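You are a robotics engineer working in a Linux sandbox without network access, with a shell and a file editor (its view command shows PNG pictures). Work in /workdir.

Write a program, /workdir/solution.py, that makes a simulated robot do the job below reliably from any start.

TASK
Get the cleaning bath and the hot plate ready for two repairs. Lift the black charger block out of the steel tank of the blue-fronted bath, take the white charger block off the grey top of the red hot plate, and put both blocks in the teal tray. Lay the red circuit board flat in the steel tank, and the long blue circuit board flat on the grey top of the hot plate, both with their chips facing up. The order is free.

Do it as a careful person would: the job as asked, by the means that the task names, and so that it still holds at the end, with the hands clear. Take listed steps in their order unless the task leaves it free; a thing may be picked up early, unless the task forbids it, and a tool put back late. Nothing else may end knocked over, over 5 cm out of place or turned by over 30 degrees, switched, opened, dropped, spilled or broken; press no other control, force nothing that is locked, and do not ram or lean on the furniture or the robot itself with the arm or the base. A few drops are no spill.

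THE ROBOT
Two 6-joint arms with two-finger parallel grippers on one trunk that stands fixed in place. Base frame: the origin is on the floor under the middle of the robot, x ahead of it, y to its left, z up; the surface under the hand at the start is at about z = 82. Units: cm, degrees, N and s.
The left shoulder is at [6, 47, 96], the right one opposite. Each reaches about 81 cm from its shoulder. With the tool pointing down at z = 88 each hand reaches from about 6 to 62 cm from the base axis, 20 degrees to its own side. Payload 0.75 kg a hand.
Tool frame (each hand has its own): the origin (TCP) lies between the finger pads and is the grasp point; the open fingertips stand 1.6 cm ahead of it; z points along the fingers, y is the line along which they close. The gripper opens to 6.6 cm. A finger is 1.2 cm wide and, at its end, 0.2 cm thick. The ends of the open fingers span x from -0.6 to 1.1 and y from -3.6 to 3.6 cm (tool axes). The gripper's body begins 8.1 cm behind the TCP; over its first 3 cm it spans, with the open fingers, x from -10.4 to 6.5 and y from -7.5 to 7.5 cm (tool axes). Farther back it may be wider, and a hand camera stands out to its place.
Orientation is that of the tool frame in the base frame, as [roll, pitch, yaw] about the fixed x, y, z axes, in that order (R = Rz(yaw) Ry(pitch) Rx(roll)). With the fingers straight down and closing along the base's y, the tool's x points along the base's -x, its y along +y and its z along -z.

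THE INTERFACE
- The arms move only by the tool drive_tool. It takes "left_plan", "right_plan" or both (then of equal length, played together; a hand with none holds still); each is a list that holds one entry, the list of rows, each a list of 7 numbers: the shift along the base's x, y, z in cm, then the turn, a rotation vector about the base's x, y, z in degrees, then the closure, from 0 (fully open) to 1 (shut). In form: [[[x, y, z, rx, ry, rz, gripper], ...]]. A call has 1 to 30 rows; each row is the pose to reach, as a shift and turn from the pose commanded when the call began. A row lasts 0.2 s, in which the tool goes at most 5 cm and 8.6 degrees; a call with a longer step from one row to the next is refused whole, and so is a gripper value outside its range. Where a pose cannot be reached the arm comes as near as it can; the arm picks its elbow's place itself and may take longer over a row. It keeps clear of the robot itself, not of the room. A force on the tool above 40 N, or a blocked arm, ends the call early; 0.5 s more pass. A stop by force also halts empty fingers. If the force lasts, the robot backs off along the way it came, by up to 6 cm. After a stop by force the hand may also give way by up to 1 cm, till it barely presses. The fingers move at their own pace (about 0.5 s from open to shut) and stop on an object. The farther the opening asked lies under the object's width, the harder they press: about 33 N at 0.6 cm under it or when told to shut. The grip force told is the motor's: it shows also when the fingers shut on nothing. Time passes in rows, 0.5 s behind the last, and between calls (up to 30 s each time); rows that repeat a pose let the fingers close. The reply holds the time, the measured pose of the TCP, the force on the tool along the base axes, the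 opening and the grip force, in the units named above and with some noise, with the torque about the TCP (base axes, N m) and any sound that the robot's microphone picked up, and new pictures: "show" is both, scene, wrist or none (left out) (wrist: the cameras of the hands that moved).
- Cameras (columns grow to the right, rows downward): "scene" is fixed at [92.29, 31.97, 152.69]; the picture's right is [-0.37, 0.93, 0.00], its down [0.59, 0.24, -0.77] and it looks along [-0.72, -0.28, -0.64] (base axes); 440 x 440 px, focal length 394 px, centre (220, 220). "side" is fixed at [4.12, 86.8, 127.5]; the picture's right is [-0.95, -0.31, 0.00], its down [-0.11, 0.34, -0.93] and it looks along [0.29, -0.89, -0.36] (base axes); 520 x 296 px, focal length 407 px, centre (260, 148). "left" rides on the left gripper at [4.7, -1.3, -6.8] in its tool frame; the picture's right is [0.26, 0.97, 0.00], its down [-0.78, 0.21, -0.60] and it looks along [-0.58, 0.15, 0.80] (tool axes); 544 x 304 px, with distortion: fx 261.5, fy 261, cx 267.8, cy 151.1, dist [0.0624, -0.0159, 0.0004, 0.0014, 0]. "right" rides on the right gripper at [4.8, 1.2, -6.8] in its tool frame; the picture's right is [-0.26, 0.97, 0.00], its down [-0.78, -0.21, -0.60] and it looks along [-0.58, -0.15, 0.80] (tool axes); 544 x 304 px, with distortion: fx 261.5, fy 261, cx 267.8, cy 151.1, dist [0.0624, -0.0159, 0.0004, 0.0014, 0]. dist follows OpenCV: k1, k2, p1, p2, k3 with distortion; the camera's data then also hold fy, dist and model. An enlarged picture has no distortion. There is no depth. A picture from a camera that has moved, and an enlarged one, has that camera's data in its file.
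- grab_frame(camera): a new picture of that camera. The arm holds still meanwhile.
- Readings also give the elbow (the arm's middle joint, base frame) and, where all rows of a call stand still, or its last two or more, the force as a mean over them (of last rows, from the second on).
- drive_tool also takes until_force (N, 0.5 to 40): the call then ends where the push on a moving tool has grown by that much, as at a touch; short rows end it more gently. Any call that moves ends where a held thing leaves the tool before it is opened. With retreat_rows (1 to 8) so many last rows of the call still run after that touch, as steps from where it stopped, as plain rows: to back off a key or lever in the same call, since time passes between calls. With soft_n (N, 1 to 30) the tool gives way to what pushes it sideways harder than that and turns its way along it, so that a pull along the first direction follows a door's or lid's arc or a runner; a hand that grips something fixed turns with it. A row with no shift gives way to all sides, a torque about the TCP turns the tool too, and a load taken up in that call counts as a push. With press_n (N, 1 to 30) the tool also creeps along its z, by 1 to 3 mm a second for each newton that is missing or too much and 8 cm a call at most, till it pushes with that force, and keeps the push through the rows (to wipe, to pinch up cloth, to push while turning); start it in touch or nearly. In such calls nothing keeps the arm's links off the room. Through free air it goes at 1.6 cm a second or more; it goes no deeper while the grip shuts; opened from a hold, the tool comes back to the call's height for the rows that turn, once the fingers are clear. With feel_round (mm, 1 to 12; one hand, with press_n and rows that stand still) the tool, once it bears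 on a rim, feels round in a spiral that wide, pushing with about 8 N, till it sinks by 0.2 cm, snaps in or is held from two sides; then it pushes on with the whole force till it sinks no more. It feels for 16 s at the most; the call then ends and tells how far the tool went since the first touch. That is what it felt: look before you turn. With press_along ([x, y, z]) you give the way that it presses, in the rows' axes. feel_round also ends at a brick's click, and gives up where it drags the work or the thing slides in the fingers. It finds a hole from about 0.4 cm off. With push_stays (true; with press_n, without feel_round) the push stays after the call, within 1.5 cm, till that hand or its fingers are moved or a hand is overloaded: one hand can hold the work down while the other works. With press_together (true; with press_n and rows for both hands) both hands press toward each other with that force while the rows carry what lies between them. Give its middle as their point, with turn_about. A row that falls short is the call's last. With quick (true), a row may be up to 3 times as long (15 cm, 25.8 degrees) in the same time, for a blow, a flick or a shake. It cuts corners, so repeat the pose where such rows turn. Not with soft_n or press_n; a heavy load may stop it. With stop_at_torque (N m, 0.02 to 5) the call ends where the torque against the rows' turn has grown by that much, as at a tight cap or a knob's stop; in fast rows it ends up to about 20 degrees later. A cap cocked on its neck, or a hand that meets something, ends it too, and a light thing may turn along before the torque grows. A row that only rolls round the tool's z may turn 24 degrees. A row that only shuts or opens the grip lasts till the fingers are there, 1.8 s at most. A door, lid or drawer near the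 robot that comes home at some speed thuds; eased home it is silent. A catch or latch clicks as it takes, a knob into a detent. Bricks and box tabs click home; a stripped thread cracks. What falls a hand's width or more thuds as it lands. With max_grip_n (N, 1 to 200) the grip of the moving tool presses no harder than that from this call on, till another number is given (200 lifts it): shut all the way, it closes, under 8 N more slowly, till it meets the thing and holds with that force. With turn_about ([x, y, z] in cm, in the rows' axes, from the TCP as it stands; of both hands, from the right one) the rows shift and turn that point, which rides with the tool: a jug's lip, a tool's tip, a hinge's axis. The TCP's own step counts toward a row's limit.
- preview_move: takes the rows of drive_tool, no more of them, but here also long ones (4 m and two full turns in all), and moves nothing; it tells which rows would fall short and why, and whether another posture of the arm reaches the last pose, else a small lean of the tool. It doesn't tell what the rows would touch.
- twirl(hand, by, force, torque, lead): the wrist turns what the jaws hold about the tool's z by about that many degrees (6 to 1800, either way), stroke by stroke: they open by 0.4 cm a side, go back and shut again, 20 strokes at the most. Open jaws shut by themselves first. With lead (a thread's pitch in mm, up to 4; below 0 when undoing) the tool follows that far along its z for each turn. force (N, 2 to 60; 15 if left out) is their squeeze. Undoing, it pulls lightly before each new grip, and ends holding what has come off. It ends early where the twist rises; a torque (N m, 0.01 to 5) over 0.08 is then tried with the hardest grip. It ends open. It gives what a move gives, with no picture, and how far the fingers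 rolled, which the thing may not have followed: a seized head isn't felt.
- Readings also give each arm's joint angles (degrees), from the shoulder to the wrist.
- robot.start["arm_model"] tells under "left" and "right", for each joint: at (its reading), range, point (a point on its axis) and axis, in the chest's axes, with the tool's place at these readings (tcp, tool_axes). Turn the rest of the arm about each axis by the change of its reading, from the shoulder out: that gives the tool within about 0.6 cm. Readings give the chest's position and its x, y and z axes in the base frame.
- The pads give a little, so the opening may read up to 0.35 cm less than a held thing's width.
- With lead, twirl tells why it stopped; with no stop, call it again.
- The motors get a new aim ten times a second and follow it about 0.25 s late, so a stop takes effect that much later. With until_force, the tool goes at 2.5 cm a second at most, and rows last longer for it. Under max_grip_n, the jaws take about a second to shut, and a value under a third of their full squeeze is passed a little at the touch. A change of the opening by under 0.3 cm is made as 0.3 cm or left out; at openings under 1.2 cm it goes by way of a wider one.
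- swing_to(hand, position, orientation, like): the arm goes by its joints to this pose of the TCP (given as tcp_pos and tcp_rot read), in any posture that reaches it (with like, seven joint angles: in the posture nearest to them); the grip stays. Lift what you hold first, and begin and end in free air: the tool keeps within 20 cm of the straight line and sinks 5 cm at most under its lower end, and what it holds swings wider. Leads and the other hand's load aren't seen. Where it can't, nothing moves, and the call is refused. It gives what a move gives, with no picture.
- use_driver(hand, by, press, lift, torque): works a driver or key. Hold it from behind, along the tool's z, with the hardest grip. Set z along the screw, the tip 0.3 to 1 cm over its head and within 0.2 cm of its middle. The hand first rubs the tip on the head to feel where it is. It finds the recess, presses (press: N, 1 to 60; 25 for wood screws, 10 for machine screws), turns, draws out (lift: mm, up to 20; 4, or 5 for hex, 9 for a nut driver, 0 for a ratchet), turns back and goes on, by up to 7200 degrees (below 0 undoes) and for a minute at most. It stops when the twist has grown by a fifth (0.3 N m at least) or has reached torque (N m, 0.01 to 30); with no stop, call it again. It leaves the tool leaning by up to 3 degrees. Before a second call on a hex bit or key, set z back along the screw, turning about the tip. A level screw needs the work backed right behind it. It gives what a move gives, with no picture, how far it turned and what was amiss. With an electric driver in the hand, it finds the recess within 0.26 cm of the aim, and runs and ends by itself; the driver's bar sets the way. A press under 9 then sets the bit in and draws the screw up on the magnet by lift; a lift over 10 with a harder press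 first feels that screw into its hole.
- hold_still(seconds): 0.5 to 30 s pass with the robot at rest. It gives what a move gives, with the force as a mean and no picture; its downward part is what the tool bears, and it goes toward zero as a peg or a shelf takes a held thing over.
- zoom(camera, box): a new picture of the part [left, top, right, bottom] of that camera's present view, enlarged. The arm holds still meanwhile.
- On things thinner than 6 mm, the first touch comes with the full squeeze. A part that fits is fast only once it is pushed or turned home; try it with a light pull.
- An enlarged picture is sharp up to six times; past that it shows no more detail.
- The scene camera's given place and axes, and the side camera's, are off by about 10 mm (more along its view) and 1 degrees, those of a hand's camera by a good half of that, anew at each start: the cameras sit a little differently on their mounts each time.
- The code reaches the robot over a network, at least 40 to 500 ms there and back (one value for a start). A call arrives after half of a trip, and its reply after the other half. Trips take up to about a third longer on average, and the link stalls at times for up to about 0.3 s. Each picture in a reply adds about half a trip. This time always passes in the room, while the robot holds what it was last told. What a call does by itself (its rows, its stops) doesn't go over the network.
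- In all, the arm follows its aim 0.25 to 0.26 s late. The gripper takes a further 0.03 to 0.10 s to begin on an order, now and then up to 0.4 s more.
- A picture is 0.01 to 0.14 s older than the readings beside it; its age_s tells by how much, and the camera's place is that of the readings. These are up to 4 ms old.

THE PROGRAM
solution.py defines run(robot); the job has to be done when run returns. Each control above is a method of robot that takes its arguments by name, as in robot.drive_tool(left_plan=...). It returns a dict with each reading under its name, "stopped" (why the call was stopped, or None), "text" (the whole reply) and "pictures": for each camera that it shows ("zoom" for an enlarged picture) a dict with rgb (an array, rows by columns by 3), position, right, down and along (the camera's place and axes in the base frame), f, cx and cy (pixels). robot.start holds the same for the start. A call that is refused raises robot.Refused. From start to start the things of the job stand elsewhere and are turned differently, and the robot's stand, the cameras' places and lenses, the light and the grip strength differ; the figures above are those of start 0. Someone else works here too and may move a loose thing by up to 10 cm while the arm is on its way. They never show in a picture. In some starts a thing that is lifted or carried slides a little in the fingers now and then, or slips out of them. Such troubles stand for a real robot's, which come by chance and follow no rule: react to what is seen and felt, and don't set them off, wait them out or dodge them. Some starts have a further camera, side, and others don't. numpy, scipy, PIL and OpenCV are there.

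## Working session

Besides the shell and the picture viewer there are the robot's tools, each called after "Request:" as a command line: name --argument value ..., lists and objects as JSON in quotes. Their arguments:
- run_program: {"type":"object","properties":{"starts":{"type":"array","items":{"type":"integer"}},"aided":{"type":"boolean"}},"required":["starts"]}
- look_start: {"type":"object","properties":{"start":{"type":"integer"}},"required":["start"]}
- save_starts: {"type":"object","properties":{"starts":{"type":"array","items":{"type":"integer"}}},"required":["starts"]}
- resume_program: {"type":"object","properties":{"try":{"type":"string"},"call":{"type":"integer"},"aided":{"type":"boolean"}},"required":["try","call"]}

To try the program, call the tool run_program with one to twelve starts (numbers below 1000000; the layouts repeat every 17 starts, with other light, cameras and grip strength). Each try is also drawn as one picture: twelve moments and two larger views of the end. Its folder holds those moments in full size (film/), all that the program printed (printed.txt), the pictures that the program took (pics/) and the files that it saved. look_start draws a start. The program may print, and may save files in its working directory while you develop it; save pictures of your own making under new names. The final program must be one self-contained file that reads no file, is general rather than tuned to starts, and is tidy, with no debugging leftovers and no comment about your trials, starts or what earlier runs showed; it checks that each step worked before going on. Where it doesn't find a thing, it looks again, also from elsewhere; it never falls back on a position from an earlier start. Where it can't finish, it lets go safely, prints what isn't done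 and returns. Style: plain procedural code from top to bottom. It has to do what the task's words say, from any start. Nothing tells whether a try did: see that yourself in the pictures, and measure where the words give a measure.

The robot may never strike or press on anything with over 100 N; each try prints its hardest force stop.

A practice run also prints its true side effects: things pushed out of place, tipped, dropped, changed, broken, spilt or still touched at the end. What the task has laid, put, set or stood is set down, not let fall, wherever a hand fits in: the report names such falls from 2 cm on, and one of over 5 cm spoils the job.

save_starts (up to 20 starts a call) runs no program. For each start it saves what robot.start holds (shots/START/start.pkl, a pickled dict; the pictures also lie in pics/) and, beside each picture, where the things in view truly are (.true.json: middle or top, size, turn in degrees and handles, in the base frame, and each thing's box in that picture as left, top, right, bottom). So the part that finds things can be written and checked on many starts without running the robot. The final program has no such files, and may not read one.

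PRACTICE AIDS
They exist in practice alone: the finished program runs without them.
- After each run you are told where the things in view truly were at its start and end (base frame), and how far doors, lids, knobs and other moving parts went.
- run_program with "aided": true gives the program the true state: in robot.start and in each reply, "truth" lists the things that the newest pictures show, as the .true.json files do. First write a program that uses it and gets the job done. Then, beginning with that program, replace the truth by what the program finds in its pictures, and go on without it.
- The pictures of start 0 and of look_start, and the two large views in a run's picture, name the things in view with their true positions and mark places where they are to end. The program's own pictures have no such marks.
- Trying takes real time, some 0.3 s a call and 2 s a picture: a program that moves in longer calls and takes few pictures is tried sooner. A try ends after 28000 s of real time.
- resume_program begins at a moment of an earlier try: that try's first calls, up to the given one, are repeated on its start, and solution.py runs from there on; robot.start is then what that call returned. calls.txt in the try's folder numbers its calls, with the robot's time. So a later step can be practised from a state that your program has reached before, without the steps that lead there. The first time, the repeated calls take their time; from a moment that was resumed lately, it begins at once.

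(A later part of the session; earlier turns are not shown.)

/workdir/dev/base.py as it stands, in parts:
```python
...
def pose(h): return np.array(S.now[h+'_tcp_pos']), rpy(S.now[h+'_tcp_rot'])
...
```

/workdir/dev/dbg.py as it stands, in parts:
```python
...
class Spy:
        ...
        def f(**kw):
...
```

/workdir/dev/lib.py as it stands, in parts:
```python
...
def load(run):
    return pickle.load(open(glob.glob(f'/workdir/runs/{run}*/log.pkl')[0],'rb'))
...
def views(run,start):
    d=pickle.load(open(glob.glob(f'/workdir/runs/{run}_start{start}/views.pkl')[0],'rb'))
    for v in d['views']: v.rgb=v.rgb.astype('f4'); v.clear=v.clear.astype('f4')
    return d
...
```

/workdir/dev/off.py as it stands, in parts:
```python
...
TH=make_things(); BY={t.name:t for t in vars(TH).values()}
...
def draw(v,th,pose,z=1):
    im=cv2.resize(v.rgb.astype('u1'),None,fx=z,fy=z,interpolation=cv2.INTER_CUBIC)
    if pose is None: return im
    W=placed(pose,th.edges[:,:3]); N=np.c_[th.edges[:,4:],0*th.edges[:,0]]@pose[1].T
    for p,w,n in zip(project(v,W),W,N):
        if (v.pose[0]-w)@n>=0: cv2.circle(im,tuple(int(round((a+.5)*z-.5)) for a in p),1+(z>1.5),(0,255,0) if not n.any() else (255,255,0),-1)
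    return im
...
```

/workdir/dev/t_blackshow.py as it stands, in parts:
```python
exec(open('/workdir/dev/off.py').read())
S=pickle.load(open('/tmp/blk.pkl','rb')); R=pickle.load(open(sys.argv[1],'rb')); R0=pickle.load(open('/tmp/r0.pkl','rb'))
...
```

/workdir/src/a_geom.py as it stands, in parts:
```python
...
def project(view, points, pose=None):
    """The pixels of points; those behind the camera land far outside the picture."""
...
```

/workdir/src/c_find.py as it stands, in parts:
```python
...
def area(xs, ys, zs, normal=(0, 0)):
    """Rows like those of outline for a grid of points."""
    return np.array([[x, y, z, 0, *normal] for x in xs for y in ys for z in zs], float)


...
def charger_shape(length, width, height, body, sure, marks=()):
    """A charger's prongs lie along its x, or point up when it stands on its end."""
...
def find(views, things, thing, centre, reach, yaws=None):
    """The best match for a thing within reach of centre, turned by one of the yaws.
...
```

Request:
run_program --starts '[549,551,552,553,554,555]' --aided true

```text
start 549: the program ran to its end; ended at 721 s after 424 calls; force stops 0; side effects: charger main was dropped, not set down; wall charger was let fall 19 cm into its place; picture: runs/030_start549/film.png
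truly, at the start (base frame, cm): wall charger middle [36.6, 33.1, 92.5], turned -92.0 degrees; job tray middle [42.2, 5.8, 83.4], turned -4.0 degrees; wall charger middle [37.5, -34.0, 92.5], turned -144.0 degrees; logic board middle [29.8, 10.7, 82.2], turned 3.0 degrees; ultrasonic bath tank top [36.7, 33.1, 91.2], turned -90.0 degrees; logic board middle [32.1, -13.7, 82.2], turned -36.0 degrees; preheater plate top [39.0, -29.0, 91.2], turned -90.0 degrees; ultrasonic bath stop button middle [27.8, 25.4, 87.0], slid to -0.0 (shut 0.0, open 0.3); ultrasonic bath start button middle [27.8, 29.0, 87.0], slid to -0.0 (shut 0.0, open 0.3); preheater heat dial middle [29.0, -29.3, 85.6], turned to 0.0 degrees (shut 0.0, open 240.0); preheater middle [39.0, -29.0, 86.6], turned -90.0 degrees; ultrasonic bath middle [36.7, 33.1, 89.3], turned -90.0 degrees; ultrasonic bath time dial middle [27.0, 34.0, 86.5], turned to 120.0 degrees (shut 0.0, open 240.0); preheater power switch middle [29.6, -35.5, 86.0], turned to -12.0 degrees (shut -12.0, open 12.0); mended lead left half middle [52.1, 12.3, 82.4]; mended lead left plug middle [52.0, 18.6, 82.6], turned -88.0 degrees
truly, at the end (base frame, cm): wall charger middle [41.5, 18.7, 83.3], turned -48.0 degrees; job tray middle [42.2, 5.2, 83.4], turned -1.0 degrees; wall charger middle [42.1, 1.7, 83.8], turned -2.0 degrees; logic board middle [35.9, 33.8, 91.4], turned 91.0 degrees; ultrasonic bath tank top [36.6, 33.1, 91.2], turned -89.0 degrees; logic board middle [39.1, -28.6, 91.4], turned -32.0 degrees; preheater plate top [39.0, -29.0, 91.2], turned -90.0 degrees; ultrasonic bath time dial middle [27.0, 34.0, 86.5], turned to 120.0 degrees (shut 0.0, open 240.0); ultrasonic bath start button middle [27.7,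 29.0, 87.0], slid to -0.0 (shut 0.0, open 0.3); preheater power switch middle [29.6, -35.5, 86.0], turned to -12.0 degrees (shut -12.0, open 12.0); ultrasonic bath middle [36.7, 33.1, 89.3], turned -89.0 degrees; ultrasonic bath stop button middle [27.8, 25.4, 87.0], slid to -0.0 (shut 0.0, open 0.3); preheater heat dial middle [29.0, -29.3, 85.6], turned to 0.0 degrees (shut 0.0, open 240.0); preheater middle [39.0, -29.0, 86.6], turned -90.0 degrees; ultrasonic bath cord middle [43.9, 43.1, 83.3]; ultrasonic bath plug middle [43.4, 52.1, 84.2], turned -86.0 degrees
truly, parts that move: ultrasonic bath stop button slides from 0 (shut) to 3 (open) mm: -0 at the start, -0 to -0 on the way, -0 at the end; ultrasonic bath start button slides from 0 (shut) to 3 (open) mm: -0 at the start, -0 to -0 on the way, -0 at the end; preheater heat dial turns from 0 (shut) to 240 (open) degrees: 0 at the start, 0 to 0 on the way, 0 at the end; ultrasonic bath time dial turns from 0 (shut) to 240 (open) degrees: 120 at the start, 120 to 120 on the way, 120 at the end; preheater power switch turns from -12 (shut) to 12 (open) degrees: -12 at the start, -12 to -12 on the way, -12 at the end; board holder screw knob turns from 0 (shut) to 630 (open) degrees: 0 at the start, 0 to 0 on the way, 0 at the end
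                                                                                                                                                                                                                                                                                                                                                                                                                                                                                                                                                                                                                                                                                                                                                                                                                                                                                                                                                                                                                                                                                                                                                                                                                                                                                                                                                                                                                                                                                                                                                                                                                                                                                                                                                                                                                                                                                                                                                                                                                                                                                                                                                                                                                                                                                                     ['!heard',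 'white charger:ok', 'moved? blue board', '!: the held thing left the tool', 'blue board:ok', 'diff', 'slid', '!heard', 'slid', '!heard', 'black charger:FAILED', 'red board:ok', 'white charger:ok', 'blue board:ok', 'black charger:FAILED', 'red board:ok'] 424 calls 95 pictures

start 551: the program ran to its end; ended at 1571 s after 691 calls; force stops 0; side effects: none; picture: runs/030_start551/film.png
truly, at the start (base frame, cm): wall charger middle [41.6, 33.1, 92.5], turned -92.0 degrees; job tray middle [46.0, 5.0, 83.2], turned 0.0 degrees; wall charger middle [50.0, -24.8, 92.5], turned 34.0 degrees; logic board middle [32.8, 8.5, 82.2], turned 98.0 degrees; ultrasonic bath tank top [41.7, 33.1, 91.2], turned -90.0 degrees; logic board middle [31.4, -9.1, 82.2], turned -175.0 degrees; preheater plate top [44.0, -29.0, 91.2], turned -90.0 degrees; ultrasonic bath stop button middle [32.8, 25.4, 87.0], slid to -0.0 (shut 0.0, open 0.3); preheater heat dial middle [34.0, -29.3, 85.6], turned to 0.0 degrees (shut 0.0, open 240.0); ultrasonic bath start button middle [32.8, 29.0, 87.0], slid to -0.0 (shut 0.0, open 0.3); preheater middle [44.0, -29.0, 86.6], turned -90.0 degrees; preheater power switch middle [34.6, -35.5, 86.0], turned to -12.0 degrees (shut -12.0, open 12.0); ultrasonic bath middle [41.7, 33.1, 89.3], turned -90.0 degrees; ultrasonic bath time dial middle [32.0, 34.0, 86.5], turned to 120.0 degrees (shut 0.0, open 240.0); tweezers middle [57.0, -18.0, 82.4], turned -80.0 degrees; mended lead right plug middle [58.0, -7.6, 82.6], turned -88.0 degrees
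truly, at the end (base frame, cm): wall charger middle [43.6, -2.2, 83.7], turned -153.0 degrees; job tray middle [45.9, 3.2, 83.2], turned 0.0 degrees; wall charger middle [46.8, 3.9, 85.0], turned 11.0 degrees; logic board middle [41.1, 32.2, 91.4], turned 90.0 degrees; ultrasonic bath tank top [41.7, 33.1, 91.2], turned -90.0 degrees; logic board middle [44.5, -28.8, 91.4], turned 152.0 degrees; preheater plate top [44.0, -29.0, 91.2], turned -90.0 degrees; ultrasonic bath time dial middle [32.0, 34.0, 86.5], turned to 120.0 degrees (shut 0.0, open 240.0); preheater power switch middle [34.6, -35.5, 86.0], turned to -12.0 degrees (shut -12.0, open 12.0); preheater heat dial middle [34.0, -29.3, 85.6], turned to 0.0 degrees (shut 0.0, open 240.0); ultrasonic bath middle [41.7, 33.1, 89.3], turned -90.0 degrees; preheater middle [44.0, -29.0, 86.6], turned -90.0 degrees; ultrasonic bath cord middle [48.8, 43.0, 83.2]; ultrasonic bath plug middle [48.1, 52.1, 84.1], turned -86.0 degrees; preheater cord middle [56.1, -33.8, 83.7]; screwdriver middle [55.7, -37.2, 82.6], turned 0.0 degrees
truly, parts that move: ultrasonic bath stop button slides from 0 (shut) to 3 (open) mm: -0 at the start, -0 to -0 on the way, -0 at the end; preheater heat dial turns from 0 (shut) to 240 (open) degrees: 0 at the start, 0 to 0 on the way, 0 at the end; ultrasonic bath start button slides from 0 (shut) to 3 (open) mm: -0 at the start, -0 to -0 on the way, -0 at the end; preheater power switch turns from -12 (shut) to 12 (open) degrees: -12 at the start, -12 to -12 on the way, -12 at the end; ultrasonic bath time dial turns from 0 (shut) to 240 (open) degrees: 120 at the start, 120 to 120 on the way, 120 at the end; board holder screw knob turns from 0 (shut) to 630 (open) degrees: 0 at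 the start, 0 to 0 on the way, 0 at the end; board holder jaw slides from 0 (shut) to 14 (open) mm: 0 at the start, 0 to 0 on the way, 0 at the end
                                                                                                                                                                                                                                                                                                                                                                                                                                                                                                                                                                                                                                                                                                                                                                                                                                                                                                                                                                                                                                                                                                                                                                                                                                                                                                                                                                                                                                                                                                                                                                                                                                                                                                                                                                                                                                                                                                                                                                                                                                                                                                                                                                                                                                                                                                                                            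                ['white charger:ok', 'blue board:ok', 'diff', 'black charger:FAILED', 'white charger:ok', 'blue board:ok', 'slid', 'slid', 'moved? black charger', '!heard', 'diff', 'slid', 'black charger:ok', 'red board:ok'] 691 calls 169 pictures

start 552: the program ran to its end; ended at 817 s after 438 calls; force stops 0; side effects: none; picture: runs/030_start552/film.png
truly, at the start (base frame, cm): wall charger middle [36.6, 33.1, 92.5], turned -92.0 degrees; job tray middle [41.0, 5.0, 83.2], turned 0.0 degrees; wall charger middle [42.0, -28.1, 92.5], turned -75.0 degrees; logic board middle [27.2, 7.1, 82.2], turned -101.0 degrees; ultrasonic bath tank top [36.7, 33.1, 91.2], turned -90.0 degrees; logic board middle [27.2, -11.9, 82.2], turned 54.0 degrees; preheater plate top [39.0, -29.0, 91.2], turned -90.0 degrees; preheater middle [39.0, -29.0, 86.6], turned -90.0 degrees; preheater heat dial middle [29.0, -29.3, 85.6], turned to 0.0 degrees (shut 0.0, open 240.0); ultrasonic bath stop button middle [27.8, 25.4, 87.0], slid to -0.0 (shut 0.0, open 0.3); ultrasonic bath start button middle [27.8, 29.0, 87.0], slid to -0.0 (shut 0.0, open 0.3); preheater power switch middle [29.6, -35.5, 86.0], turned to -12.0 degrees (shut -12.0, open 12.0); ultrasonic bath middle [36.7, 33.1, 89.3], turned -90.0 degrees; tweezers middle [52.0, -18.0, 82.4], turned -80.0 degrees; ultrasonic bath time dial middle [27.0, 34.0, 86.5], turned to 120.0 degrees (shut 0.0, open 240.0); mended lead right plug middle [53.0, -7.6, 82.6], turned -88.0 degrees
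truly, at the end (base frame, cm): wall charger middle [40.6, 9.9, 85.0], turned 91.0 degrees; job tray middle [41.0, 5.1, 83.2], turned 0.0 degrees; wall charger middle [40.4, 0.2, 83.7], turned -39.0 degrees; logic board middle [36.4, 32.4, 91.4], turned -90.0 degrees; ultrasonic bath tank top [36.7, 33.1, 91.2], turned -90.0 degrees; logic board middle [40.1, -29.6, 91.4], turned 19.0 degrees; preheater plate top [39.0, -29.0, 91.2], turned -90.0 degrees; preheater power switch middle [29.6, -35.5, 86.0], turned to -12.0 degrees (shut -12.0, open 12.0); ultrasonic bath middle [36.7, 33.1, 89.3], turned -90.0 degrees; preheater heat dial middle [29.0, -29.3, 85.6], turned to 0.0 degrees (shut 0.0, open 240.0); ultrasonic bath stop button middle [27.8, 25.4, 87.0], slid to -0.0 (shut 0.0, open 0.3); preheater middle [39.0, -29.0, 86.6], turned -90.0 degrees; ultrasonic bath cord middle [43.9, 43.0, 83.3]; ultrasonic bath plug middle [43.3, 52.1, 84.2], turned -86.0 degrees; preheater cord middle [51.1, -33.8, 83.7]; screwdriver middle [50.7, -37.2, 82.6], turned 0.0 degrees
truly, parts that move: preheater heat dial turns from 0 (shut) to 240 (open) degrees: 0 at the start, 0 to 0 on the way, 0 at the end; ultrasonic bath stop button slides from 0 (shut) to 3 (open) mm: -0 at the start, -0 to -0 on the way, -0 at the end; ultrasonic bath start button slides from 0 (shut) to 3 (open) mm: -0 at the start, -0 to -0 on the way, -0 at the end; preheater power switch turns from -12 (shut) to 12 (open) degrees: -12 at the start, -12 to -12 on the way, -12 at the end; ultrasonic bath time dial turns from 0 (shut) to 240 (open) degrees: 120 at the start, 120 to 120 on the way, 120 at the end; board holder screw knob turns from 0 (shut) to 630 (open) degrees: 0 at the start, 0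 to 0 on the way, 0 at the end; board holder jaw slides from 0 (shut) to 14 (open) mm: 0 at the start, 0 to 0 on the way, 0 at the end
                                                                                                                                                                                                                                                                                                                                                                                                                                                                                                                                                                                                                                                                                                                                                                                                                                                                                                                                                                                                                                                                                                                                                                                                                                                                                                                                                                                                                                                                                                                                                                                                                                                                                                                                                                                                                                                                                                                                                                                                                                                                                                                                                                                                                                                                             ['!heard',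 'white charger:ok', 'blue board:ok', 'moved? black charger', 'slid', 'slid', 'slid', '!the held thing left the tool; ', 'moved? black charger', 'moved? black charger', 'black charger:ok', 'red board:ok', 'white charger:ok', 'blue board:ok', 'black charger:ok', 'red board:ok'] 438 calls 100 pictures

start 553: the program ran to its end; ended at 1628 s after 719 calls; force stops 0; side effects: none; picture: runs/030_start553/film.png
truly, at the start (base frame, cm): wall charger middle [41.6, 33.1, 92.5], turned -92.0 degrees; job tray middle [46.0, 5.0, 83.2], turned 0.0 degrees; wall charger middle [48.7, -28.1, 92.5], turned 157.0 degrees; logic board middle [31.8, 9.8, 82.2], turned 136.0 degrees; ultrasonic bath tank top [41.7, 33.1, 91.2], turned -90.0 degrees; logic board middle [33.1, -14.8, 82.2], turned 120.0 degrees; preheater plate top [44.0, -29.0, 91.2], turned -90.0 degrees; preheater heat dial middle [34.0, -29.3, 85.6], turned to 0.0 degrees (shut 0.0, open 240.0); preheater middle [44.0, -29.0, 86.6], turned -90.0 degrees; preheater power switch middle [34.6, -35.5, 86.0], turned to -12.0 degrees (shut -12.0, open 12.0); ultrasonic bath stop button middle [32.8, 25.4, 87.0], slid to -0.0 (shut 0.0, open 0.3); ultrasonic bath start button middle [32.8, 29.0, 87.0], slid to -0.0 (shut 0.0, open 0.3); tweezers middle [57.0, -18.0, 82.4], turned -80.0 degrees; ultrasonic bath time dial middle [32.0, 34.0, 86.5], turned to 120.0 degrees (shut 0.0, open 240.0); mended lead right plug middle [58.0, -7.6, 82.6], turned -88.0 degrees; ultrasonic bath middle [41.7, 33.1, 89.3], turned -90.0 degrees
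truly, at the end (base frame, cm): wall charger middle [45.3, 9.3, 83.7], turned 0.0 degrees; job tray middle [45.8, 4.7, 83.2], turned 0.0 degrees; wall charger middle [46.0, 0.1, 83.7], turned 179.0 degrees; logic board middle [42.2, 32.5, 91.4], turned -89.0 degrees; ultrasonic bath tank top [41.7, 33.1, 91.2], turned -90.0 degrees; logic board middle [43.1, -29.4, 91.4], turned 89.0 degrees; preheater plate top [44.0, -29.0, 91.2], turned -90.0 degrees; ultrasonic bath time dial middle [32.0, 34.0, 86.5], turned to 120.0 degrees (shut 0.0, open 240.0); ultrasonic bath start button middle [32.8, 29.0, 87.0], slid to -0.0 (shut 0.0, open 0.3); preheater power switch middle [34.6, -35.5, 86.0], turned to -12.0 degrees (shut -12.0, open 12.0); ultrasonic bath stop button middle [32.8, 25.4, 87.0], slid to -0.0 (shut 0.0, open 0.3); preheater heat dial middle [34.0, -29.3, 85.6], turned to 0.0 degrees (shut 0.0, open 240.0); ultrasonic bath middle [41.7, 33.1, 89.3], turned -90.0 degrees; preheater middle [44.0, -29.0, 86.6], turned -90.0 degrees; ultrasonic bath cord middle [48.9, 43.1, 83.3]; ultrasonic bath plug middle [48.4, 52.1, 84.2], turned -87.0 degrees
truly, parts that move: preheater heat dial turns from 0 (shut) to 240 (open) degrees: 0 at the start, 0 to 0 on the way, 0 at the end; preheater power switch turns from -12 (shut) to 12 (open) degrees: -12 at the start, -12 to -12 on the way, -12 at the end; ultrasonic bath stop button slides from 0 (shut) to 3 (open) mm: -0 at the start, -0 to -0 on the way, -0 at the end; ultrasonic bath start button slides from 0 (shut) to 3 (open) mm: -0 at the start, -0 to -0 on the way, -0 at the end; ultrasonic bath time dial turns from 0 (shut) to 240 (open) degrees: 120 at the start, 120 to 120 on the way, 120 at the end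; board holder screw knob turns from 0 (shut) to 630 (open) degrees: 0 at the start, 0 to 0 on the way, 0 at the end
                                                                                                                                                                                                                                                                                                                                                                                                                                                                                                                                                                                                                                                                                                                                                                                                                                                                                                                                                                                                                                                                                                                                                                                                                                                                                                                                                                                                                                                                                                                                                                                                                                                                                                                                                                                                                                                                                                                                                                                                                                                                                                                                                                                                                                                                         ['diff',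 '! the held thing left the tool;', 'white charger:ok', 'slid', 'blue board:ok', '!short', 'diff', 'moved? black charger', 'slid', 'moved? black charger', 'slid', 'slid', 'diff', 'black charger:FAILED', 'white charger:ok', 'blue board:ok', 'slid', 'black charger:ok', 'red board:ok'] 719 calls 182 pictures

start 554: the program ran to its end; ended at 1616 s after 734 calls; force stops 0; side effects: none; picture: runs/030_start554/film.png
truly, at the start (base frame, cm): wall charger middle [36.6, 33.1, 92.5], turned -92.0 degrees; job tray middle [41.0, 5.0, 83.2], turned 0.0 degrees; wall charger middle [41.3, -30.8, 92.5], turned -84.0 degrees; logic board middle [29.1, 4.5, 82.2], turned -25.0 degrees; ultrasonic bath tank top [36.7, 33.1, 91.2], turned -90.0 degrees; logic board middle [33.9, -16.2, 82.2], turned 93.0 degrees; preheater plate top [39.0, -29.0, 91.2], turned -90.0 degrees; ultrasonic bath stop button middle [27.8, 25.4, 87.0], slid to -0.0 (shut 0.0, open 0.3); ultrasonic bath start button middle [27.8, 29.0, 87.0], slid to -0.0 (shut 0.0, open 0.3); preheater middle [39.0, -29.0, 86.6], turned -90.0 degrees; preheater heat dial middle [29.0, -29.3, 85.6], turned to 0.0 degrees (shut 0.0, open 240.0); ultrasonic bath middle [36.7, 33.1, 89.3], turned -90.0 degrees; ultrasonic bath time dial middle [27.0, 34.0, 86.5], turned to 120.0 degrees (shut 0.0, open 240.0); preheater power switch middle [29.6, -35.5, 86.0], turned to -12.0 degrees (shut -12.0, open 12.0); tweezers middle [52.0, -18.0, 82.4], turned -80.0 degrees; mended lead left half middle [52.1, 12.3, 82.4]
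truly, at the end (base frame, cm): wall charger middle [39.7, 4.7, 83.7], turned 52.0 degrees; job tray middle [40.4, -0.3, 83.2], turned 1.0 degrees; wall charger middle [39.7, -4.9, 84.4], turned -6.0 degrees; logic board middle [36.8, 32.8, 91.4], turned 90.0 degrees; ultrasonic bath tank top [36.7, 33.1, 91.2], turned -90.0 degrees; logic board middle [39.3, -28.6, 91.4], turned 59.0 degrees; preheater plate top [39.0, -29.0, 91.2], turned -90.0 degrees; preheater power switch middle [29.6, -35.5, 86.0], turned to -12.0 degrees (shut -12.0, open 12.0); ultrasonic bath middle [36.7, 33.1, 89.3], turned -90.0 degrees; ultrasonic bath stop button middle [27.8, 25.4, 87.0], slid to -0.0 (shut 0.0, open 0.3); preheater heat dial middle [29.0, -29.3, 85.6], turned to 0.0 degrees (shut 0.0, open 240.0); preheater middle [39.0, -29.0, 86.6], turned -90.0 degrees; ultrasonic bath cord middle [43.8, 43.0, 83.2]; ultrasonic bath plug middle [43.1, 52.0, 84.1], turned -87.0 degrees; preheater cord middle [51.1, -33.8, 83.7]; screwdriver middle [50.7, -37.2, 82.6], turned 0.0 degrees
truly, parts that move: ultrasonic bath stop button slides from 0 (shut) to 3 (open) mm: -0 at the start, -0 to -0 on the way, -0 at the end; ultrasonic bath start button slides from 0 (shut) to 3 (open) mm: -0 at the start, -0 to -0 on the way, -0 at the end; preheater heat dial turns from 0 (shut) to 240 (open) degrees: 0 at the start, 0 to 0 on the way, 0 at the end; ultrasonic bath time dial turns from 0 (shut) to 240 (open) degrees: 120 at the start, 120 to 120 on the way, 120 at the end; preheater power switch turns from -12 (shut) to 12 (open) degrees: -12 at the start, -12 to -12 on the way, -12 at the end; board holder screw knob turns from 0 (shut) to 630 (open) degrees: 0 at the start, 0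 to 0 on the way, 0 at the end; board holder jaw slides from 0 (shut) to 14 (open) mm: 0 at the start, 0 to 0 on the way, 0 at the end; rework station iron heat dial turns from 0 (shut) to 240 (open) degrees: 0 at the start, 0 to 0 on the way, 0 at the end
                                                                                                                                                                                                                                                                                                                                                                                                                                                                                                                                                                                                                                                                                                                                                                                                                                                                                                                                                                                                                                                                                                                                                                                                                                                                                                                                                                                                                                                                                                                                                                                                                                                                                                                                                                                                                                                                                                                                                                                                                                                                                                                                                                                                                               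                                                                               ['!short', 'slid', 'diff', 'white charger:ok', 'slid', 'blue board:ok', '!heard', '!heard', 'slid', '!short', 'diff', 'black charger:FAILED', 'white charger:ok', 'blue board:ok', 'moved? black charger', 'slid', 'black charger:ok', 'slid', 'red board:ok'] 734 calls 184 pictures

start 555: the program ran to its end; ended at 865 s after 436 calls; force stops 0; side effects: none; picture: runs/030_start555/film.png
truly, at the start (base frame, cm): wall charger middle [36.6, 33.1, 92.5], turned -92.0 degrees; job tray middle [43.3, 6.3, 83.4], turned 179.0 degrees; wall charger middle [44.3, -31.2, 92.5], turned 165.0 degrees; logic board middle [28.2, 8.6, 82.2], turned -13.0 degrees; ultrasonic bath tank top [36.7, 33.1, 91.2], turned -90.0 degrees; logic board middle [29.6, -8.0, 82.2], turned -42.0 degrees; preheater plate top [39.0, -29.0, 91.2], turned -90.0 degrees; ultrasonic bath stop button middle [27.8, 25.4, 87.0], slid to -0.0 (shut 0.0, open 0.3); ultrasonic bath start button middle [27.8, 29.0, 87.0], slid to -0.0 (shut 0.0, open 0.3); ultrasonic bath middle [36.7, 33.1, 89.3], turned -90.0 degrees; preheater heat dial middle [29.0, -29.3, 85.6], turned to 0.0 degrees (shut 0.0, open 240.0); preheater middle [39.0, -29.0, 86.6], turned -90.0 degrees; ultrasonic bath time dial middle [27.0, 34.0, 86.5], turned to 120.0 degrees (shut 0.0, open 240.0); preheater power switch middle [29.6, -35.5, 86.0], turned to -12.0 degrees (shut -12.0, open 12.0); mended lead right plug middle [53.0, -7.6, 82.6], turned -88.0 degrees; tweezers middle [52.0, -18.0, 82.4], turned -80.0 degrees
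truly, at the end (base frame, cm): wall charger middle [43.1, 10.7, 83.8], turned 38.0 degrees; job tray middle [43.3, 6.3, 83.4], turned 179.0 degrees; wall charger middle [42.5, 1.4, 83.8], turned -43.0 degrees; logic board middle [37.6, 32.7, 91.4], turned 91.0 degrees; ultrasonic bath tank top [36.6, 33.1, 91.2], turned -90.0 degrees; logic board middle [38.6, -29.1, 91.4], turned -60.0 degrees; preheater plate top [39.0, -29.0, 91.2], turned -90.0 degrees; ultrasonic bath time dial middle [27.0, 34.0, 86.5], turned to 120.0 degrees (shut 0.0, open 240.0); preheater power switch middle [29.6, -35.5, 86.0], turned to -12.0 degrees (shut -12.0, open 12.0); ultrasonic bath middle [36.7, 33.1, 89.3], turned -90.0 degrees; preheater heat dial middle [29.0, -29.3, 85.6], turned to 0.0 degrees (shut 0.0, open 240.0); preheater middle [39.0, -29.0, 86.6], turned -90.0 degrees; ultrasonic bath cord middle [43.8, 43.1, 83.2]; ultrasonic bath plug middle [43.2, 52.1, 84.2], turned -86.0 degrees; preheater cord middle [51.1, -33.8, 83.7]; screwdriver middle [50.7, -37.2, 82.6], turned 0.0 degrees
truly, parts that move: ultrasonic bath stop button slides from 0 (shut) to 3 (open) mm: -0 at the start, -0 to -0 on the way, -0 at the end; ultrasonic bath start button slides from 0 (shut) to 3 (open) mm: -0 at the start, -0 to -0 on the way, -0 at the end; preheater heat dial turns from 0 (shut) to 240 (open) degrees: 0 at the start, 0 to 0 on the way, 0 at the end; ultrasonic bath time dial turns from 0 (shut) to 240 (open) degrees: 120 at the start, 120 to 120 on the way, 120 at the end; preheater power switch turns from -12 (shut) to 12 (open) degrees: -12 at the start, -12 to -12 on the way, -12 at the end; board holder screw knob turns from 0 (shut) to 630 (open) degrees: 0 at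 the start, 0 to 0 on the way, 0 at the end; board holder jaw slides from 0 (shut) to 14 (open) mm: 0 at the start, 0 to 0 on the way, 0 at the end
                                                                                                                                                                                                                                                                                                                                                                                                                                                                                                                                                                                                                                                                                                                                                                                                                                                                                                                                                                                                                                                                                                                                                                                                                                                                                                                                                                                                                                                                                                                                                                                                                                                                                                                                                                                                                                                                                                                                                                                                                                                                                                                                                                                                                                                                                                                                            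    ['!short', 'white charger:ok', 'moved? blue board', 'slid', 'blue board:ok', '!heard', 'slid', '!short', 'diff', 'black charger:ok', 'red board:ok', 'white charger:ok', 'blue board:ok', 'black charger:ok', 'red board:ok'] 436 calls 93 pictures
```

```bash
cd /workdir && for s in 549 551 553 554; do echo == $s; grep -a 'DROP\|TRUTH black\|^black\|CHANGED\|FAILED\|\] slide\|NOT CONF' runs/030_start$s/printed.txt | grep -av '^  *\[.!' | cut -c1-210; done
```

```text
== 549
[ 96   164] DROP white charger row 11 at (41.7,-5.1,92.3|99)
[151   254] NOT CONFIRMED blue board
[212   347] TRUTH black charger (36.6,33.8,91.2|-0) [([36.6, 33.1, 92.5], 2, [91.1, 93.9], -92.0, [4.0, 5.2, 2.6]), ([42.1, 1.8, 83.8], 1, [82.5, 85.1], -3.0, [4.0, 5.2, 2.6])]
[224   366] DROP black charger row 7 at (40.4,22.3,102.5|-26)
black charger: dropped on purpose
[251   422] CHANGED [[23.0, 32.0, 84.0], [23.0, 40.0, 84.0]]
[269   458] TRUTH black charger (33.8,39.2,91.2|7) [([33.6, 38.6, 92.4], 178, [91.0, 93.8], -87.0, [4.0, 5.2, 2.6]), ([42.1, 1.8, 83.8], 1, [82.5, 85.1], -3.0, [4.0, 5.2, 2.6])]
[269   458] slide 4.7 (33.8,39.2,93.8|-90) [ 2.5  -4.33  0.  ] 0.2s
[292   503] TRUTH black charger (36.9,34.2,91.2|-173) [([36.5, 33.8, 92.5], 178, [91.1, 93.9], -87.0, [4.0, 5.2, 2.6]), ([42.1, 1.8, 83.8], 1, [82.5, 85.1], -3.0, [4.0, 5.2, 2.6])]
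[304   522] DROP black charger row 6 at (39.4,26.5,102.5|-13)
black charger: dropped on purpose
[317   546] TRUTH black charger (35.2,28.9,91.2|31) [([34.8, 28.4, 92.4], 2, [91.0, 93.8], -60.0, [4.0, 5.2, 2.6]), ([42.1, 1.8, 83.8], 1, [82.5, 85.1], -3.0, [4.0, 5.2, 2.6])]
[317   546] slide 4.0 (35.2,28.9,93.8|-90) [0.  3.5 0. ] 0.2s
[337   579] TRUTH black charger (34.6,33.1,91.2|33) [([34.7, 32.4, 92.4], 2, [91.0, 93.8], -60.0, [4.0, 5.2, 2.6]), ([42.1, 1.8, 83.8], 1, [82.5, 85.1], -3.0, [4.0, 5.2, 2.6])]
[351   601] DROP black charger row 12 at (40.5,16.2,102.4|-30)
black charger: dropped on purpose
[361   619] TRUTH black charger (41.7,19.4,82.0|47) [([41.5, 18.7, 83.3], 0, [82.0, 84.6], -48.0, [4.0, 5.2, 2.6]), ([42.1, 1.7, 83.8], 1, [82.5, 85.1], -2.0, [4.0, 5.2, 2.6])]
[361   619] slide inf None None 0.0s
black charger: the left hand has no way to take the black charger
[361   619] FAILED black charger (41.7,19.4,82.0|47)
[420   713] TRUTH black charger (41.9,19.3,82.0|44) [([41.5, 18.7, 83.3], 0, [82.0, 84.6], -48.0, [4.0, 5.2, 2.6]), ([42.1, 1.7, 83.8], 1, [82.5, 85.1], -2.0, [4.0, 5.2, 2.6])]
[420   713] slide inf None None 0.1s
black charger: the left hand has no way to take the black charger
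[420   713] FAILED black charger (41.9,19.3,82.0|44)
black charger to the tray: NOT DONE
== 551
[ 96   196] DROP white charger row 13 at (45.3,1.2,88.9|91)
[200   402] TRUTH black charger (41.5,30.7,91.2|-3) [([41.6, 33.1, 92.5], 2, [91.1, 93.9], -92.0, [4.0, 5.2, 2.6]), ([46.4, 3.1, 85.0], 90, [82.4, 87.6], 11.0, [4.0, 5.2, 2.6])]
[211   428] DROP black charger row 4 at (42.4,28.1,102.5|-8)
black charger: dropped on purpose
[221   447] TRUTH black charger (40.6,30.7,91.2|-9) [([40.8, 33.0, 92.4], 2, [91.0, 93.8], -95.0, [4.0, 5.2, 2.6]), ([46.4, 3.1, 85.0], 90, [82.4, 87.6], 11.0, [4.0, 5.2, 2.6])]
[234   474] DROP black charger row 6 at (41.3,22.7,102.4|-19)
black charger: dropped on purpose
[267   557] CHANGED [[29.0, 33.0, 84.0], [52.0, 50.0, 84.0], [47.0, 50.0, 84.0]]
[424   985] TRUTH black charger None [([37.0, 37.2, 93.0], 88, [91.0, 95.1], 0.0, [4.0, 5.2, 2.6]), ([46.4, 3.1, 85.0], 90, [82.4, 87.6], 11.0, [4.0, 5.2, 2.6])]
black charger: the black charger is nowhere to be seen
[424   985] FAILED black charger None
[472  1111] TRUTH black charger (37.0,34.9,91.2|-103) [([37.0, 37.2, 93.0], 88, [91.0, 95.1], 0.0, [4.0, 5.2, 2.6]), ([46.4, 3.1, 85.0], 90, [82.4, 87.6], 11.0, [4.0, 5.2, 2.6])]
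[472  1111] slide 9.2 (37.0,34.9,95.2|-0) [ 4.33 -2.5   0.  ] 0.2s
[497  1167] TRUTH black charger (36.9,34.7,91.2|87) [([37.3, 37.1, 92.3], 178, [90.9, 93.7], -177.0, [4.0, 5.2, 2.6]), ([46.4, 3.1, 85.0], 90, [82.4, 87.6], 11.0, [4.0, 5.2, 2.6])]
[497  1167] slide 11.8 (36.9,34.7,93.8|-150) [5. 0. 0.] 0.2s
[519  1216] TRUTH black charger (42.8,34.2,91.2|90) [([42.8, 36.9, 92.5], 178, [91.1, 93.9], -178.0, [4.0, 5.2, 2.6]), ([46.4, 3.1, 85.0], 90, [82.4, 87.6], 11.0, [4.0, 5.2, 2.6])]
[522  1224] NOT CONFIRMED black charger
[531  1246] TRUTH black charger (42.8,34.2,91.2|93) [([42.8, 36.9, 92.5], 178, [91.1, 93.9], -178.0, [4.0, 5.2, 2.6]), ([46.4, 3.1, 85.0], 90, [82.4, 87.6], 11.0, [4.0, 5.2, 2.6])]
black charger: the left hand has no way to put the black charger in the tray
[564  1312] TRUTH black charger (42.3,34.4,91.2|94) [([42.3, 37.0, 92.5], 178, [91.1, 93.9], -177.0, [4.0, 5.2, 2.6]), ([46.4, 3.1, 85.0], 90, [82.4, 87.6], 11.0, [4.0, 5.2, 2.6])]
[576  1341] DROP black charger row 8 at (42.6,17.4,102.4|-78)
black charger: dropped on purpose
[594  1383] CHANGED [[47.0, 50.0, 84.0]]
[603  1403] TRUTH black charger (39.6,28.0,91.2|72) [([40.1, 30.4, 92.4], 2, [91.0, 93.8], -16.0, [4.0, 5.2, 2.6]), ([46.4, 3.1, 85.0], 90, [82.4, 87.6], 11.0, [4.0, 5.2, 2.6])]
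[603  1403] slide 5.7 (39.6,28.0,93.8|-30) [ 1.73 -1.    0.  ] 0.2s
[622  1437] TRUTH black charger (42.0,26.8,91.2|68) [([42.4, 29.3, 92.5], 2, [91.1, 93.9], -16.0, [4.0, 5.2, 2.6]), ([46.4, 3.1, 85.0], 90, [82.4, 87.6], 11.0, [4.0, 5.2, 2.6])]
[653  1500] TRUTH black charger (41.7,-4.5,82.4|-66) [([43.6, -2.2, 83.7], 0, [82.4, 85.0], -153.0, [4.0, 5.2, 2.6]), ([46.8, 3.9, 85.0], 90, [82.4, 87.6], 11.0, [4.0, 5.2, 2.6])]
black charger to the tray: done
                                                                                                                                                                                                                  
== 553
[ 96   192] DROP white charger row 6 at (47.7,-12.3,96.7|78)
[138   300] CHANGED []
[210   449] slide 1.8 (33.4,-13.3,82.5|-30) [-1.75  3.03  0.  ] 0.5s
[268   559] TRUTH black charger (41.1,33.6,91.2|-4) [([41.6, 33.1, 92.5], 2, [91.1, 93.9], -92.0, [4.0, 5.2, 2.6]), ([46.0, 0.1, 83.7], 0, [82.4, 85.0], 179.0, [4.0, 5.2, 2.6])]
[280   581] DROP black charger row 6 at (43.0,26.0,102.5|-19)
black charger: the left hand fell short of its aim (out of reach)
[293   607] TRUTH black charger (39.7,30.7,91.2|11) [([40.0, 30.0, 92.4], 2, [91.0, 93.8], -78.0, [4.0, 5.2, 2.6]), ([46.0, 0.1, 83.7], 0, [82.4, 85.0], 179.0, [4.0, 5.2, 2.6])]
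[306   631] DROP black charger row 5 at (41.4,26.4,102.4|-3)
black charger: dropped on purpose
[349   745] CHANGED [[47.0, 50.0, 84.0]]
[377   811] TRUTH black charger (36.8,39.7,91.2|4) [([38.0, 38.1, 93.0], 88, [91.0, 95.1], 0.0, [4.0, 5.2, 2.6]), ([46.0, 0.1, 83.7], 0, [82.4, 85.0], 179.0, [4.0, 5.2, 2.6])]
[377   811] slide 8.1 (36.8,39.7,93.8|120) [ 3.5  -6.06  0.  ] 0.1s
[380   821] NOT CONFIRMED black charger
[392   853] TRUTH black charger (37.5,38.2,91.2|-78) [([38.0, 38.1, 93.0], 88, [91.0, 95.1], 0.0, [4.0, 5.2, 2.6]), ([46.0, 0.1, 83.7], 0, [82.4, 85.0], 179.0, [4.0, 5.2, 2.6])]
[392   853] slide 5.7 (37.5,38.2,95.2|-0) [ 3.03 -1.75  0.  ] 0.2s
[397   864] NOT CONFIRMED black charger
[409   891] TRUTH black charger (37.5,38.2,91.2|102) [([38.0, 38.1, 93.0], 88, [91.0, 95.1], 0.0, [4.0, 5.2, 2.6]), ([46.0, 0.1, 83.7], 0, [82.4, 85.0], 179.0, [4.0, 5.2, 2.6])]
[409   891] slide 5.7 (37.5,38.2,95.2|-0) [ 3.03 -1.75  0.  ] 0.2s
[435   948] TRUTH black charger (41.2,36.4,91.2|-78) [([41.7, 36.1, 93.2], 88, [91.1, 95.2], 1.0, [4.0, 5.2, 2.6]), ([46.0, 0.1, 83.7], 0, [82.4, 85.0], 179.0, [4.0, 5.2, 2.6])]
[448   972] DROP black charger row 7 at (43.6,24.0,102.4|-62)
black charger: dropped on purpose
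[472  1031] CHANGED [[23.0, 50.0, 84.0]]
[610  1404] TRUTH black charger None [([41.6, 28.2, 93.8], 91, [91.1, 96.4], -32.0, [4.0, 5.2, 2.6]), ([46.0, 0.1, 83.7], 0, [82.4, 85.0], 179.0, [4.0, 5.2, 2.6])]
black charger: the black charger is nowhere to be seen
[610  1404] FAILED black charger None
[633  1458] TRUTH black charger (41.4,28.8,91.2|-34) [([41.6, 28.2, 93.8], 91, [91.1, 96.4], -32.0, [4.0, 5.2, 2.6]), ([46.0, 0.1, 83.7], 0, [82.4, 85.0], 179.0, [4.0, 5.2, 2.6])]
[633  1458] slide 3.4 (41.4,28.8,96.4|-30) [0.  3.5 0. ] 0.2s
[652  1496] TRUTH black charger (39.9,29.3,91.2|60) [([40.5, 28.8, 92.4], 2, [91.0, 93.8], -27.0, [4.0, 5.2, 2.6]), ([46.0, 0.1, 83.7], 0, [82.4, 85.0], 179.0, [4.0, 5.2, 2.6])]
[681  1552] TRUTH black charger (45.9,9.7,82.4|90) [([45.3, 9.3, 83.7], 0, [82.4, 85.0], 0.0, [4.0, 5.2, 2.6]), ([46.0, 0.1, 83.7], 0, [82.4, 85.0], 179.0, [4.0, 5.2, 2.6])]
black charger to the tray: done
                                                                                                                                                                                                                  
== 554
[ 96   184] DROP white charger row 11 at (39.7,-1.2,90.8|41)
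[136   282] slide 6.2 (30.6,-17.2,87.2|90) [-3.5   6.06  0.  ] 0.4s
[182   387] CHANGED [[44.0, -9.0, 84.0], [44.0, 14.0, 84.0]]
[227   470] slide 8.7 (32.7,-16.1,82.5|-60) [-4.33  2.5   0.  ] 0.2s
[285   586] TRUTH black charger (35.6,33.1,91.2|-1) [([36.6, 33.1, 92.5], 2, [91.1, 93.9], -92.0, [4.0, 5.2, 2.6]), ([39.9, -4.6, 84.4], 90, [82.4, 86.4], 58.0, [4.0, 5.2, 2.6])]
[297   608] DROP black charger row 7 at (37.2,21.5,102.4|-26)
black charger: dropped on purpose
[310   633] TRUTH black charger (35.3,31.1,91.2|20) [([36.1, 30.8, 92.4], 2, [91.0, 93.9], -70.0, [4.0, 5.2, 2.6]), ([39.9, -4.6, 84.4], 90, [82.4, 86.4], 58.0, [4.0, 5.2, 2.6])]
[323   655] DROP black charger row 5 at (36.0,25.8,102.3|5)
black charger: dropped on purpose
[333   674] TRUTH black charger (35.3,28.9,91.2|-3) [([36.2, 28.8, 92.4], 2, [91.0, 93.8], -95.0, [4.0, 5.2, 2.6]), ([39.9, -4.6, 84.4], 90, [82.4, 86.4], 58.0, [4.0, 5.2, 2.6])]
[333   674] slide 2.0 (35.3,28.9,93.8|-0) [0.  3.5 0. ] 0.2s
[352   709] TRUTH black charger (34.9,32.8,91.2|-9) [([36.0, 32.9, 92.4], 2, [91.1, 93.8], -95.0, [4.0, 5.2, 2.6]), ([39.9, -4.6, 84.4], 90, [82.4, 86.4], 58.0, [4.0, 5.2, 2.6])]
[364   730] DROP black charger row 9 at (37.6,15.5,102.5|-39)
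black charger: the left hand fell short of its aim (out of reach)
[391   794] CHANGED []
[538  1187] TRUTH black charger None [([31.4, 33.8, 93.6], 88, [90.9, 96.2], 91.0, [4.0, 5.2, 2.6]), ([39.9, -4.6, 84.4], 90, [82.4, 86.4], 58.0, [4.0, 5.2, 2.6])]
black charger: the black charger is nowhere to be seen
[538  1187] FAILED black charger None
[582  1304] TRUTH black charger (32.0,34.0,91.2|-0) [([31.4, 33.8, 93.6], 88, [90.9, 96.2], 91.0, [4.0, 5.2, 2.6]), ([39.9, -4.6, 84.4], 90, [82.4, 86.4], 58.0, [4.0, 5.2, 2.6])]
[587  1315] NOT CONFIRMED black charger
[614  1390] TRUTH black charger (30.4,33.7,91.2|-90) [([31.4, 33.8, 93.6], 88, [90.9, 96.2], 91.0, [4.0, 5.2, 2.6]), ([39.9, -4.6, 84.4], 90, [82.4, 86.4], 58.0, [4.0, 5.2, 2.6])]
[614  1390] slide 10.5 (30.4,33.7,96.4|-120) [5. 0. 0.] 0.3s
[636  1437] TRUTH black charger (31.8,33.3,91.2|1) [([32.7, 33.7, 92.3], 178, [90.9, 93.7], 92.0, [4.0, 5.2, 2.6]), ([39.9, -4.6, 84.4], 90, [82.4, 86.4], 58.0, [4.0, 5.2, 2.6])]
[673  1504] TRUTH black charger (38.8,4.1,82.4|-40) [([39.7, 4.7, 83.7], 180, [82.4, 85.0], 52.0, [4.0, 5.2, 2.6]), ([39.7, -4.9, 84.4], 90, [82.4, 86.4], -7.0, [4.0, 5.2, 2.6])]
[679  1515] slide 3.5 (28.1,4.6,82.5|-90) [-1.   -1.73  0.  ] 0.2s
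black charger to the tray: done
```

```bash
cd /workdir && cat > dev/t_views.py <<'E'
exec(open('/workdir/dev/off.py').read())
ims=[]
for spec in sys.argv[2:]:
    run,c0,c1=spec.split(':'); d=pickle.load(open(f'runs/{run}/views.pkl','rb')); n=0
    for v in d['views']:
        fs=[f for f in d['finds'] if f['views'][0][0]==v.index and 'black' in f['thing']]
        t=[t for t in v.truth if t['name']=='wall charger' and t['centre'][1]>15]
        if not (int(c0)<v.call<int(c1) and fs and t): continue
        v.pose=fs[0]['views'][0][1]; c=project(v,np.array(t[0]['centre']))
        if not (0<c[0]<544 and 0<c[1]<304) or np.linalg.norm(fs[0]['centre'][:2]-t[0]['centre'][:2])>fs[0]['reach']+2 or n>=12: continue
        k=int(np.argmax([f['r'].score/s['sure'] for f,s in zip(fs,TH.black.shapes)])); m=fs[k]['r']
        im=draw(v,SimpleNamespace(**{**vars(TH.black),**TH.black.shapes[k]}),m.pose); x0=int(np.clip(c[0]-95,0,544-190)); y0=int(np.clip(c[1]-85,0,304-170))
        im=np.clip(im[y0:y0+170,x0:x0+190]*1.5,0,255).astype('u1').copy(); cv2.putText(im,f"{run[9:]} v{v.index} s{k} {m.score/TH.black.shapes[k]['sure']:.2f}/{m.share:.1f} r{fs[0]['reach']}",(2,12),0,0.4,(255,255,0),1); ims.append(im); n+=1
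    ims+=[0*ims[0]]*(-len(ims)%6)
cv2.imwrite(sys.argv[1],np.vstack([np.hstack(ims[i:i+6]) for i in range(0,len(ims),6)])[...,::-1])
E
python3 dev/t_views.py /tmp/a.png 030_start551:234:424 030_start553:448:610 030_start554:364:538
```

```text
(no output)
```

View /tmp/a.png

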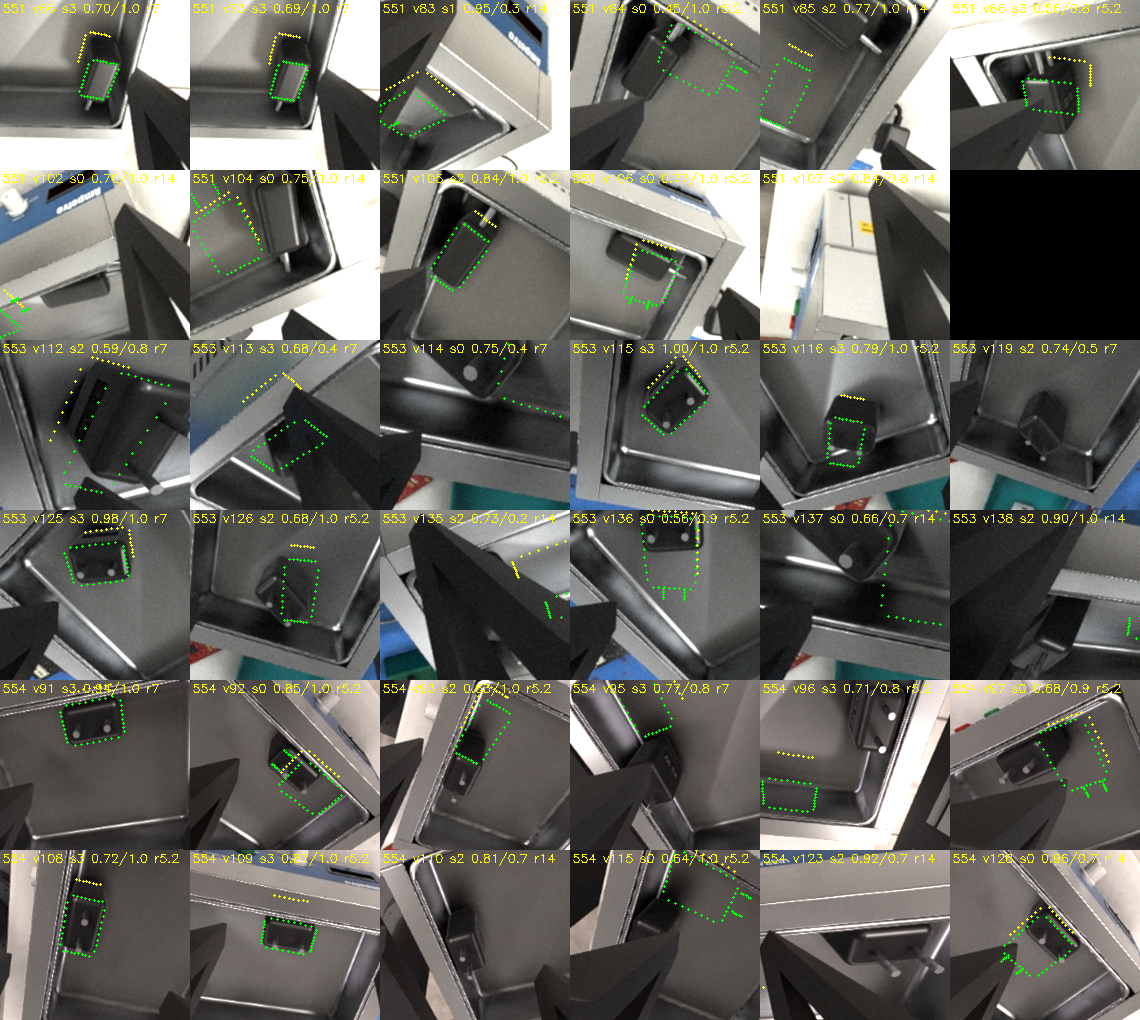

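```bash
cd /workdir && cat > dev/t_prong.py <<'E'
exec(open('/workdir/dev/off.py').read())
from multiprocessing import Pool
S=[]
for fn in sorted(glob.glob('runs/01[78]_*/views.pkl'))+['runs/029_start549/views.pkl']+sorted(glob.glob('runs/030_*/views.pkl')):
    d=pickle.load(open(fn,'rb')); seen=set()
    for f in d['finds']:
        if f['thing']!='black charger' or len(f['views'])>1 or f['views'][0][0] in seen: continue
        seen.add(f['views'][0][0]); v=copy.copy(d['views'][f['views'][0][0]]); v.pose=f['views'][0][1]
        for t in v.truth or []:
            if t['name']=='wall charger' and t['centre'][1]>8 and t['foot_top_z'][1]-t['foot_top_z'][0]>4.8 and np.linalg.norm(f['centre'][:2]-t['centre'][:2])<5: S.append((fn,v,f,t))
def one(i):
    fn,v,f,t=S[i]; v=copy.copy(v); v.rgb=v.rgb.astype('f4'); v.clear=v.clear.astype('f4'); out=[]
    for k,p in f['poses'].items(): getattr(TH,k).pose=p
    for zs in (None,(5.4,5.7,6.0),(6.3,),(6.6,),(6.9,),(6.2,6.5,6.8)):
        sh=charger_shape(4.0,2.6,5.2,'dark',0.6,[(area((-0.95,0.95),[0],zs),'lighter')] if zs else [])
        m=find([v],TH,SimpleNamespace(**{**vars(TH.black),**sh}),np.array(t['centre']),4)
        ok=m.pose and np.linalg.norm(m.pose[0][:2]-t['centre'][:2])<2
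        out.append(m.score if ok else 0)
    return out
with Pool(2) as p: R=np.array(p.map(one,range(len(S))))
print(len(R)); print(np.percentile(R,[10,25,50,75,90],axis=0))
E
python3 dev/t_prong.py
```

```text
95
[[0.33 0.39 0.48 0.47 0.49 0.46]
 [0.46 0.45 0.55 0.59 0.59 0.54]
 [0.53 0.48 0.61 0.66 0.67 0.6 ]
 [0.58 0.55 0.68 0.7  0.74 0.67]
 [0.61 0.68 0.73 0.77 0.78 0.73]]
```

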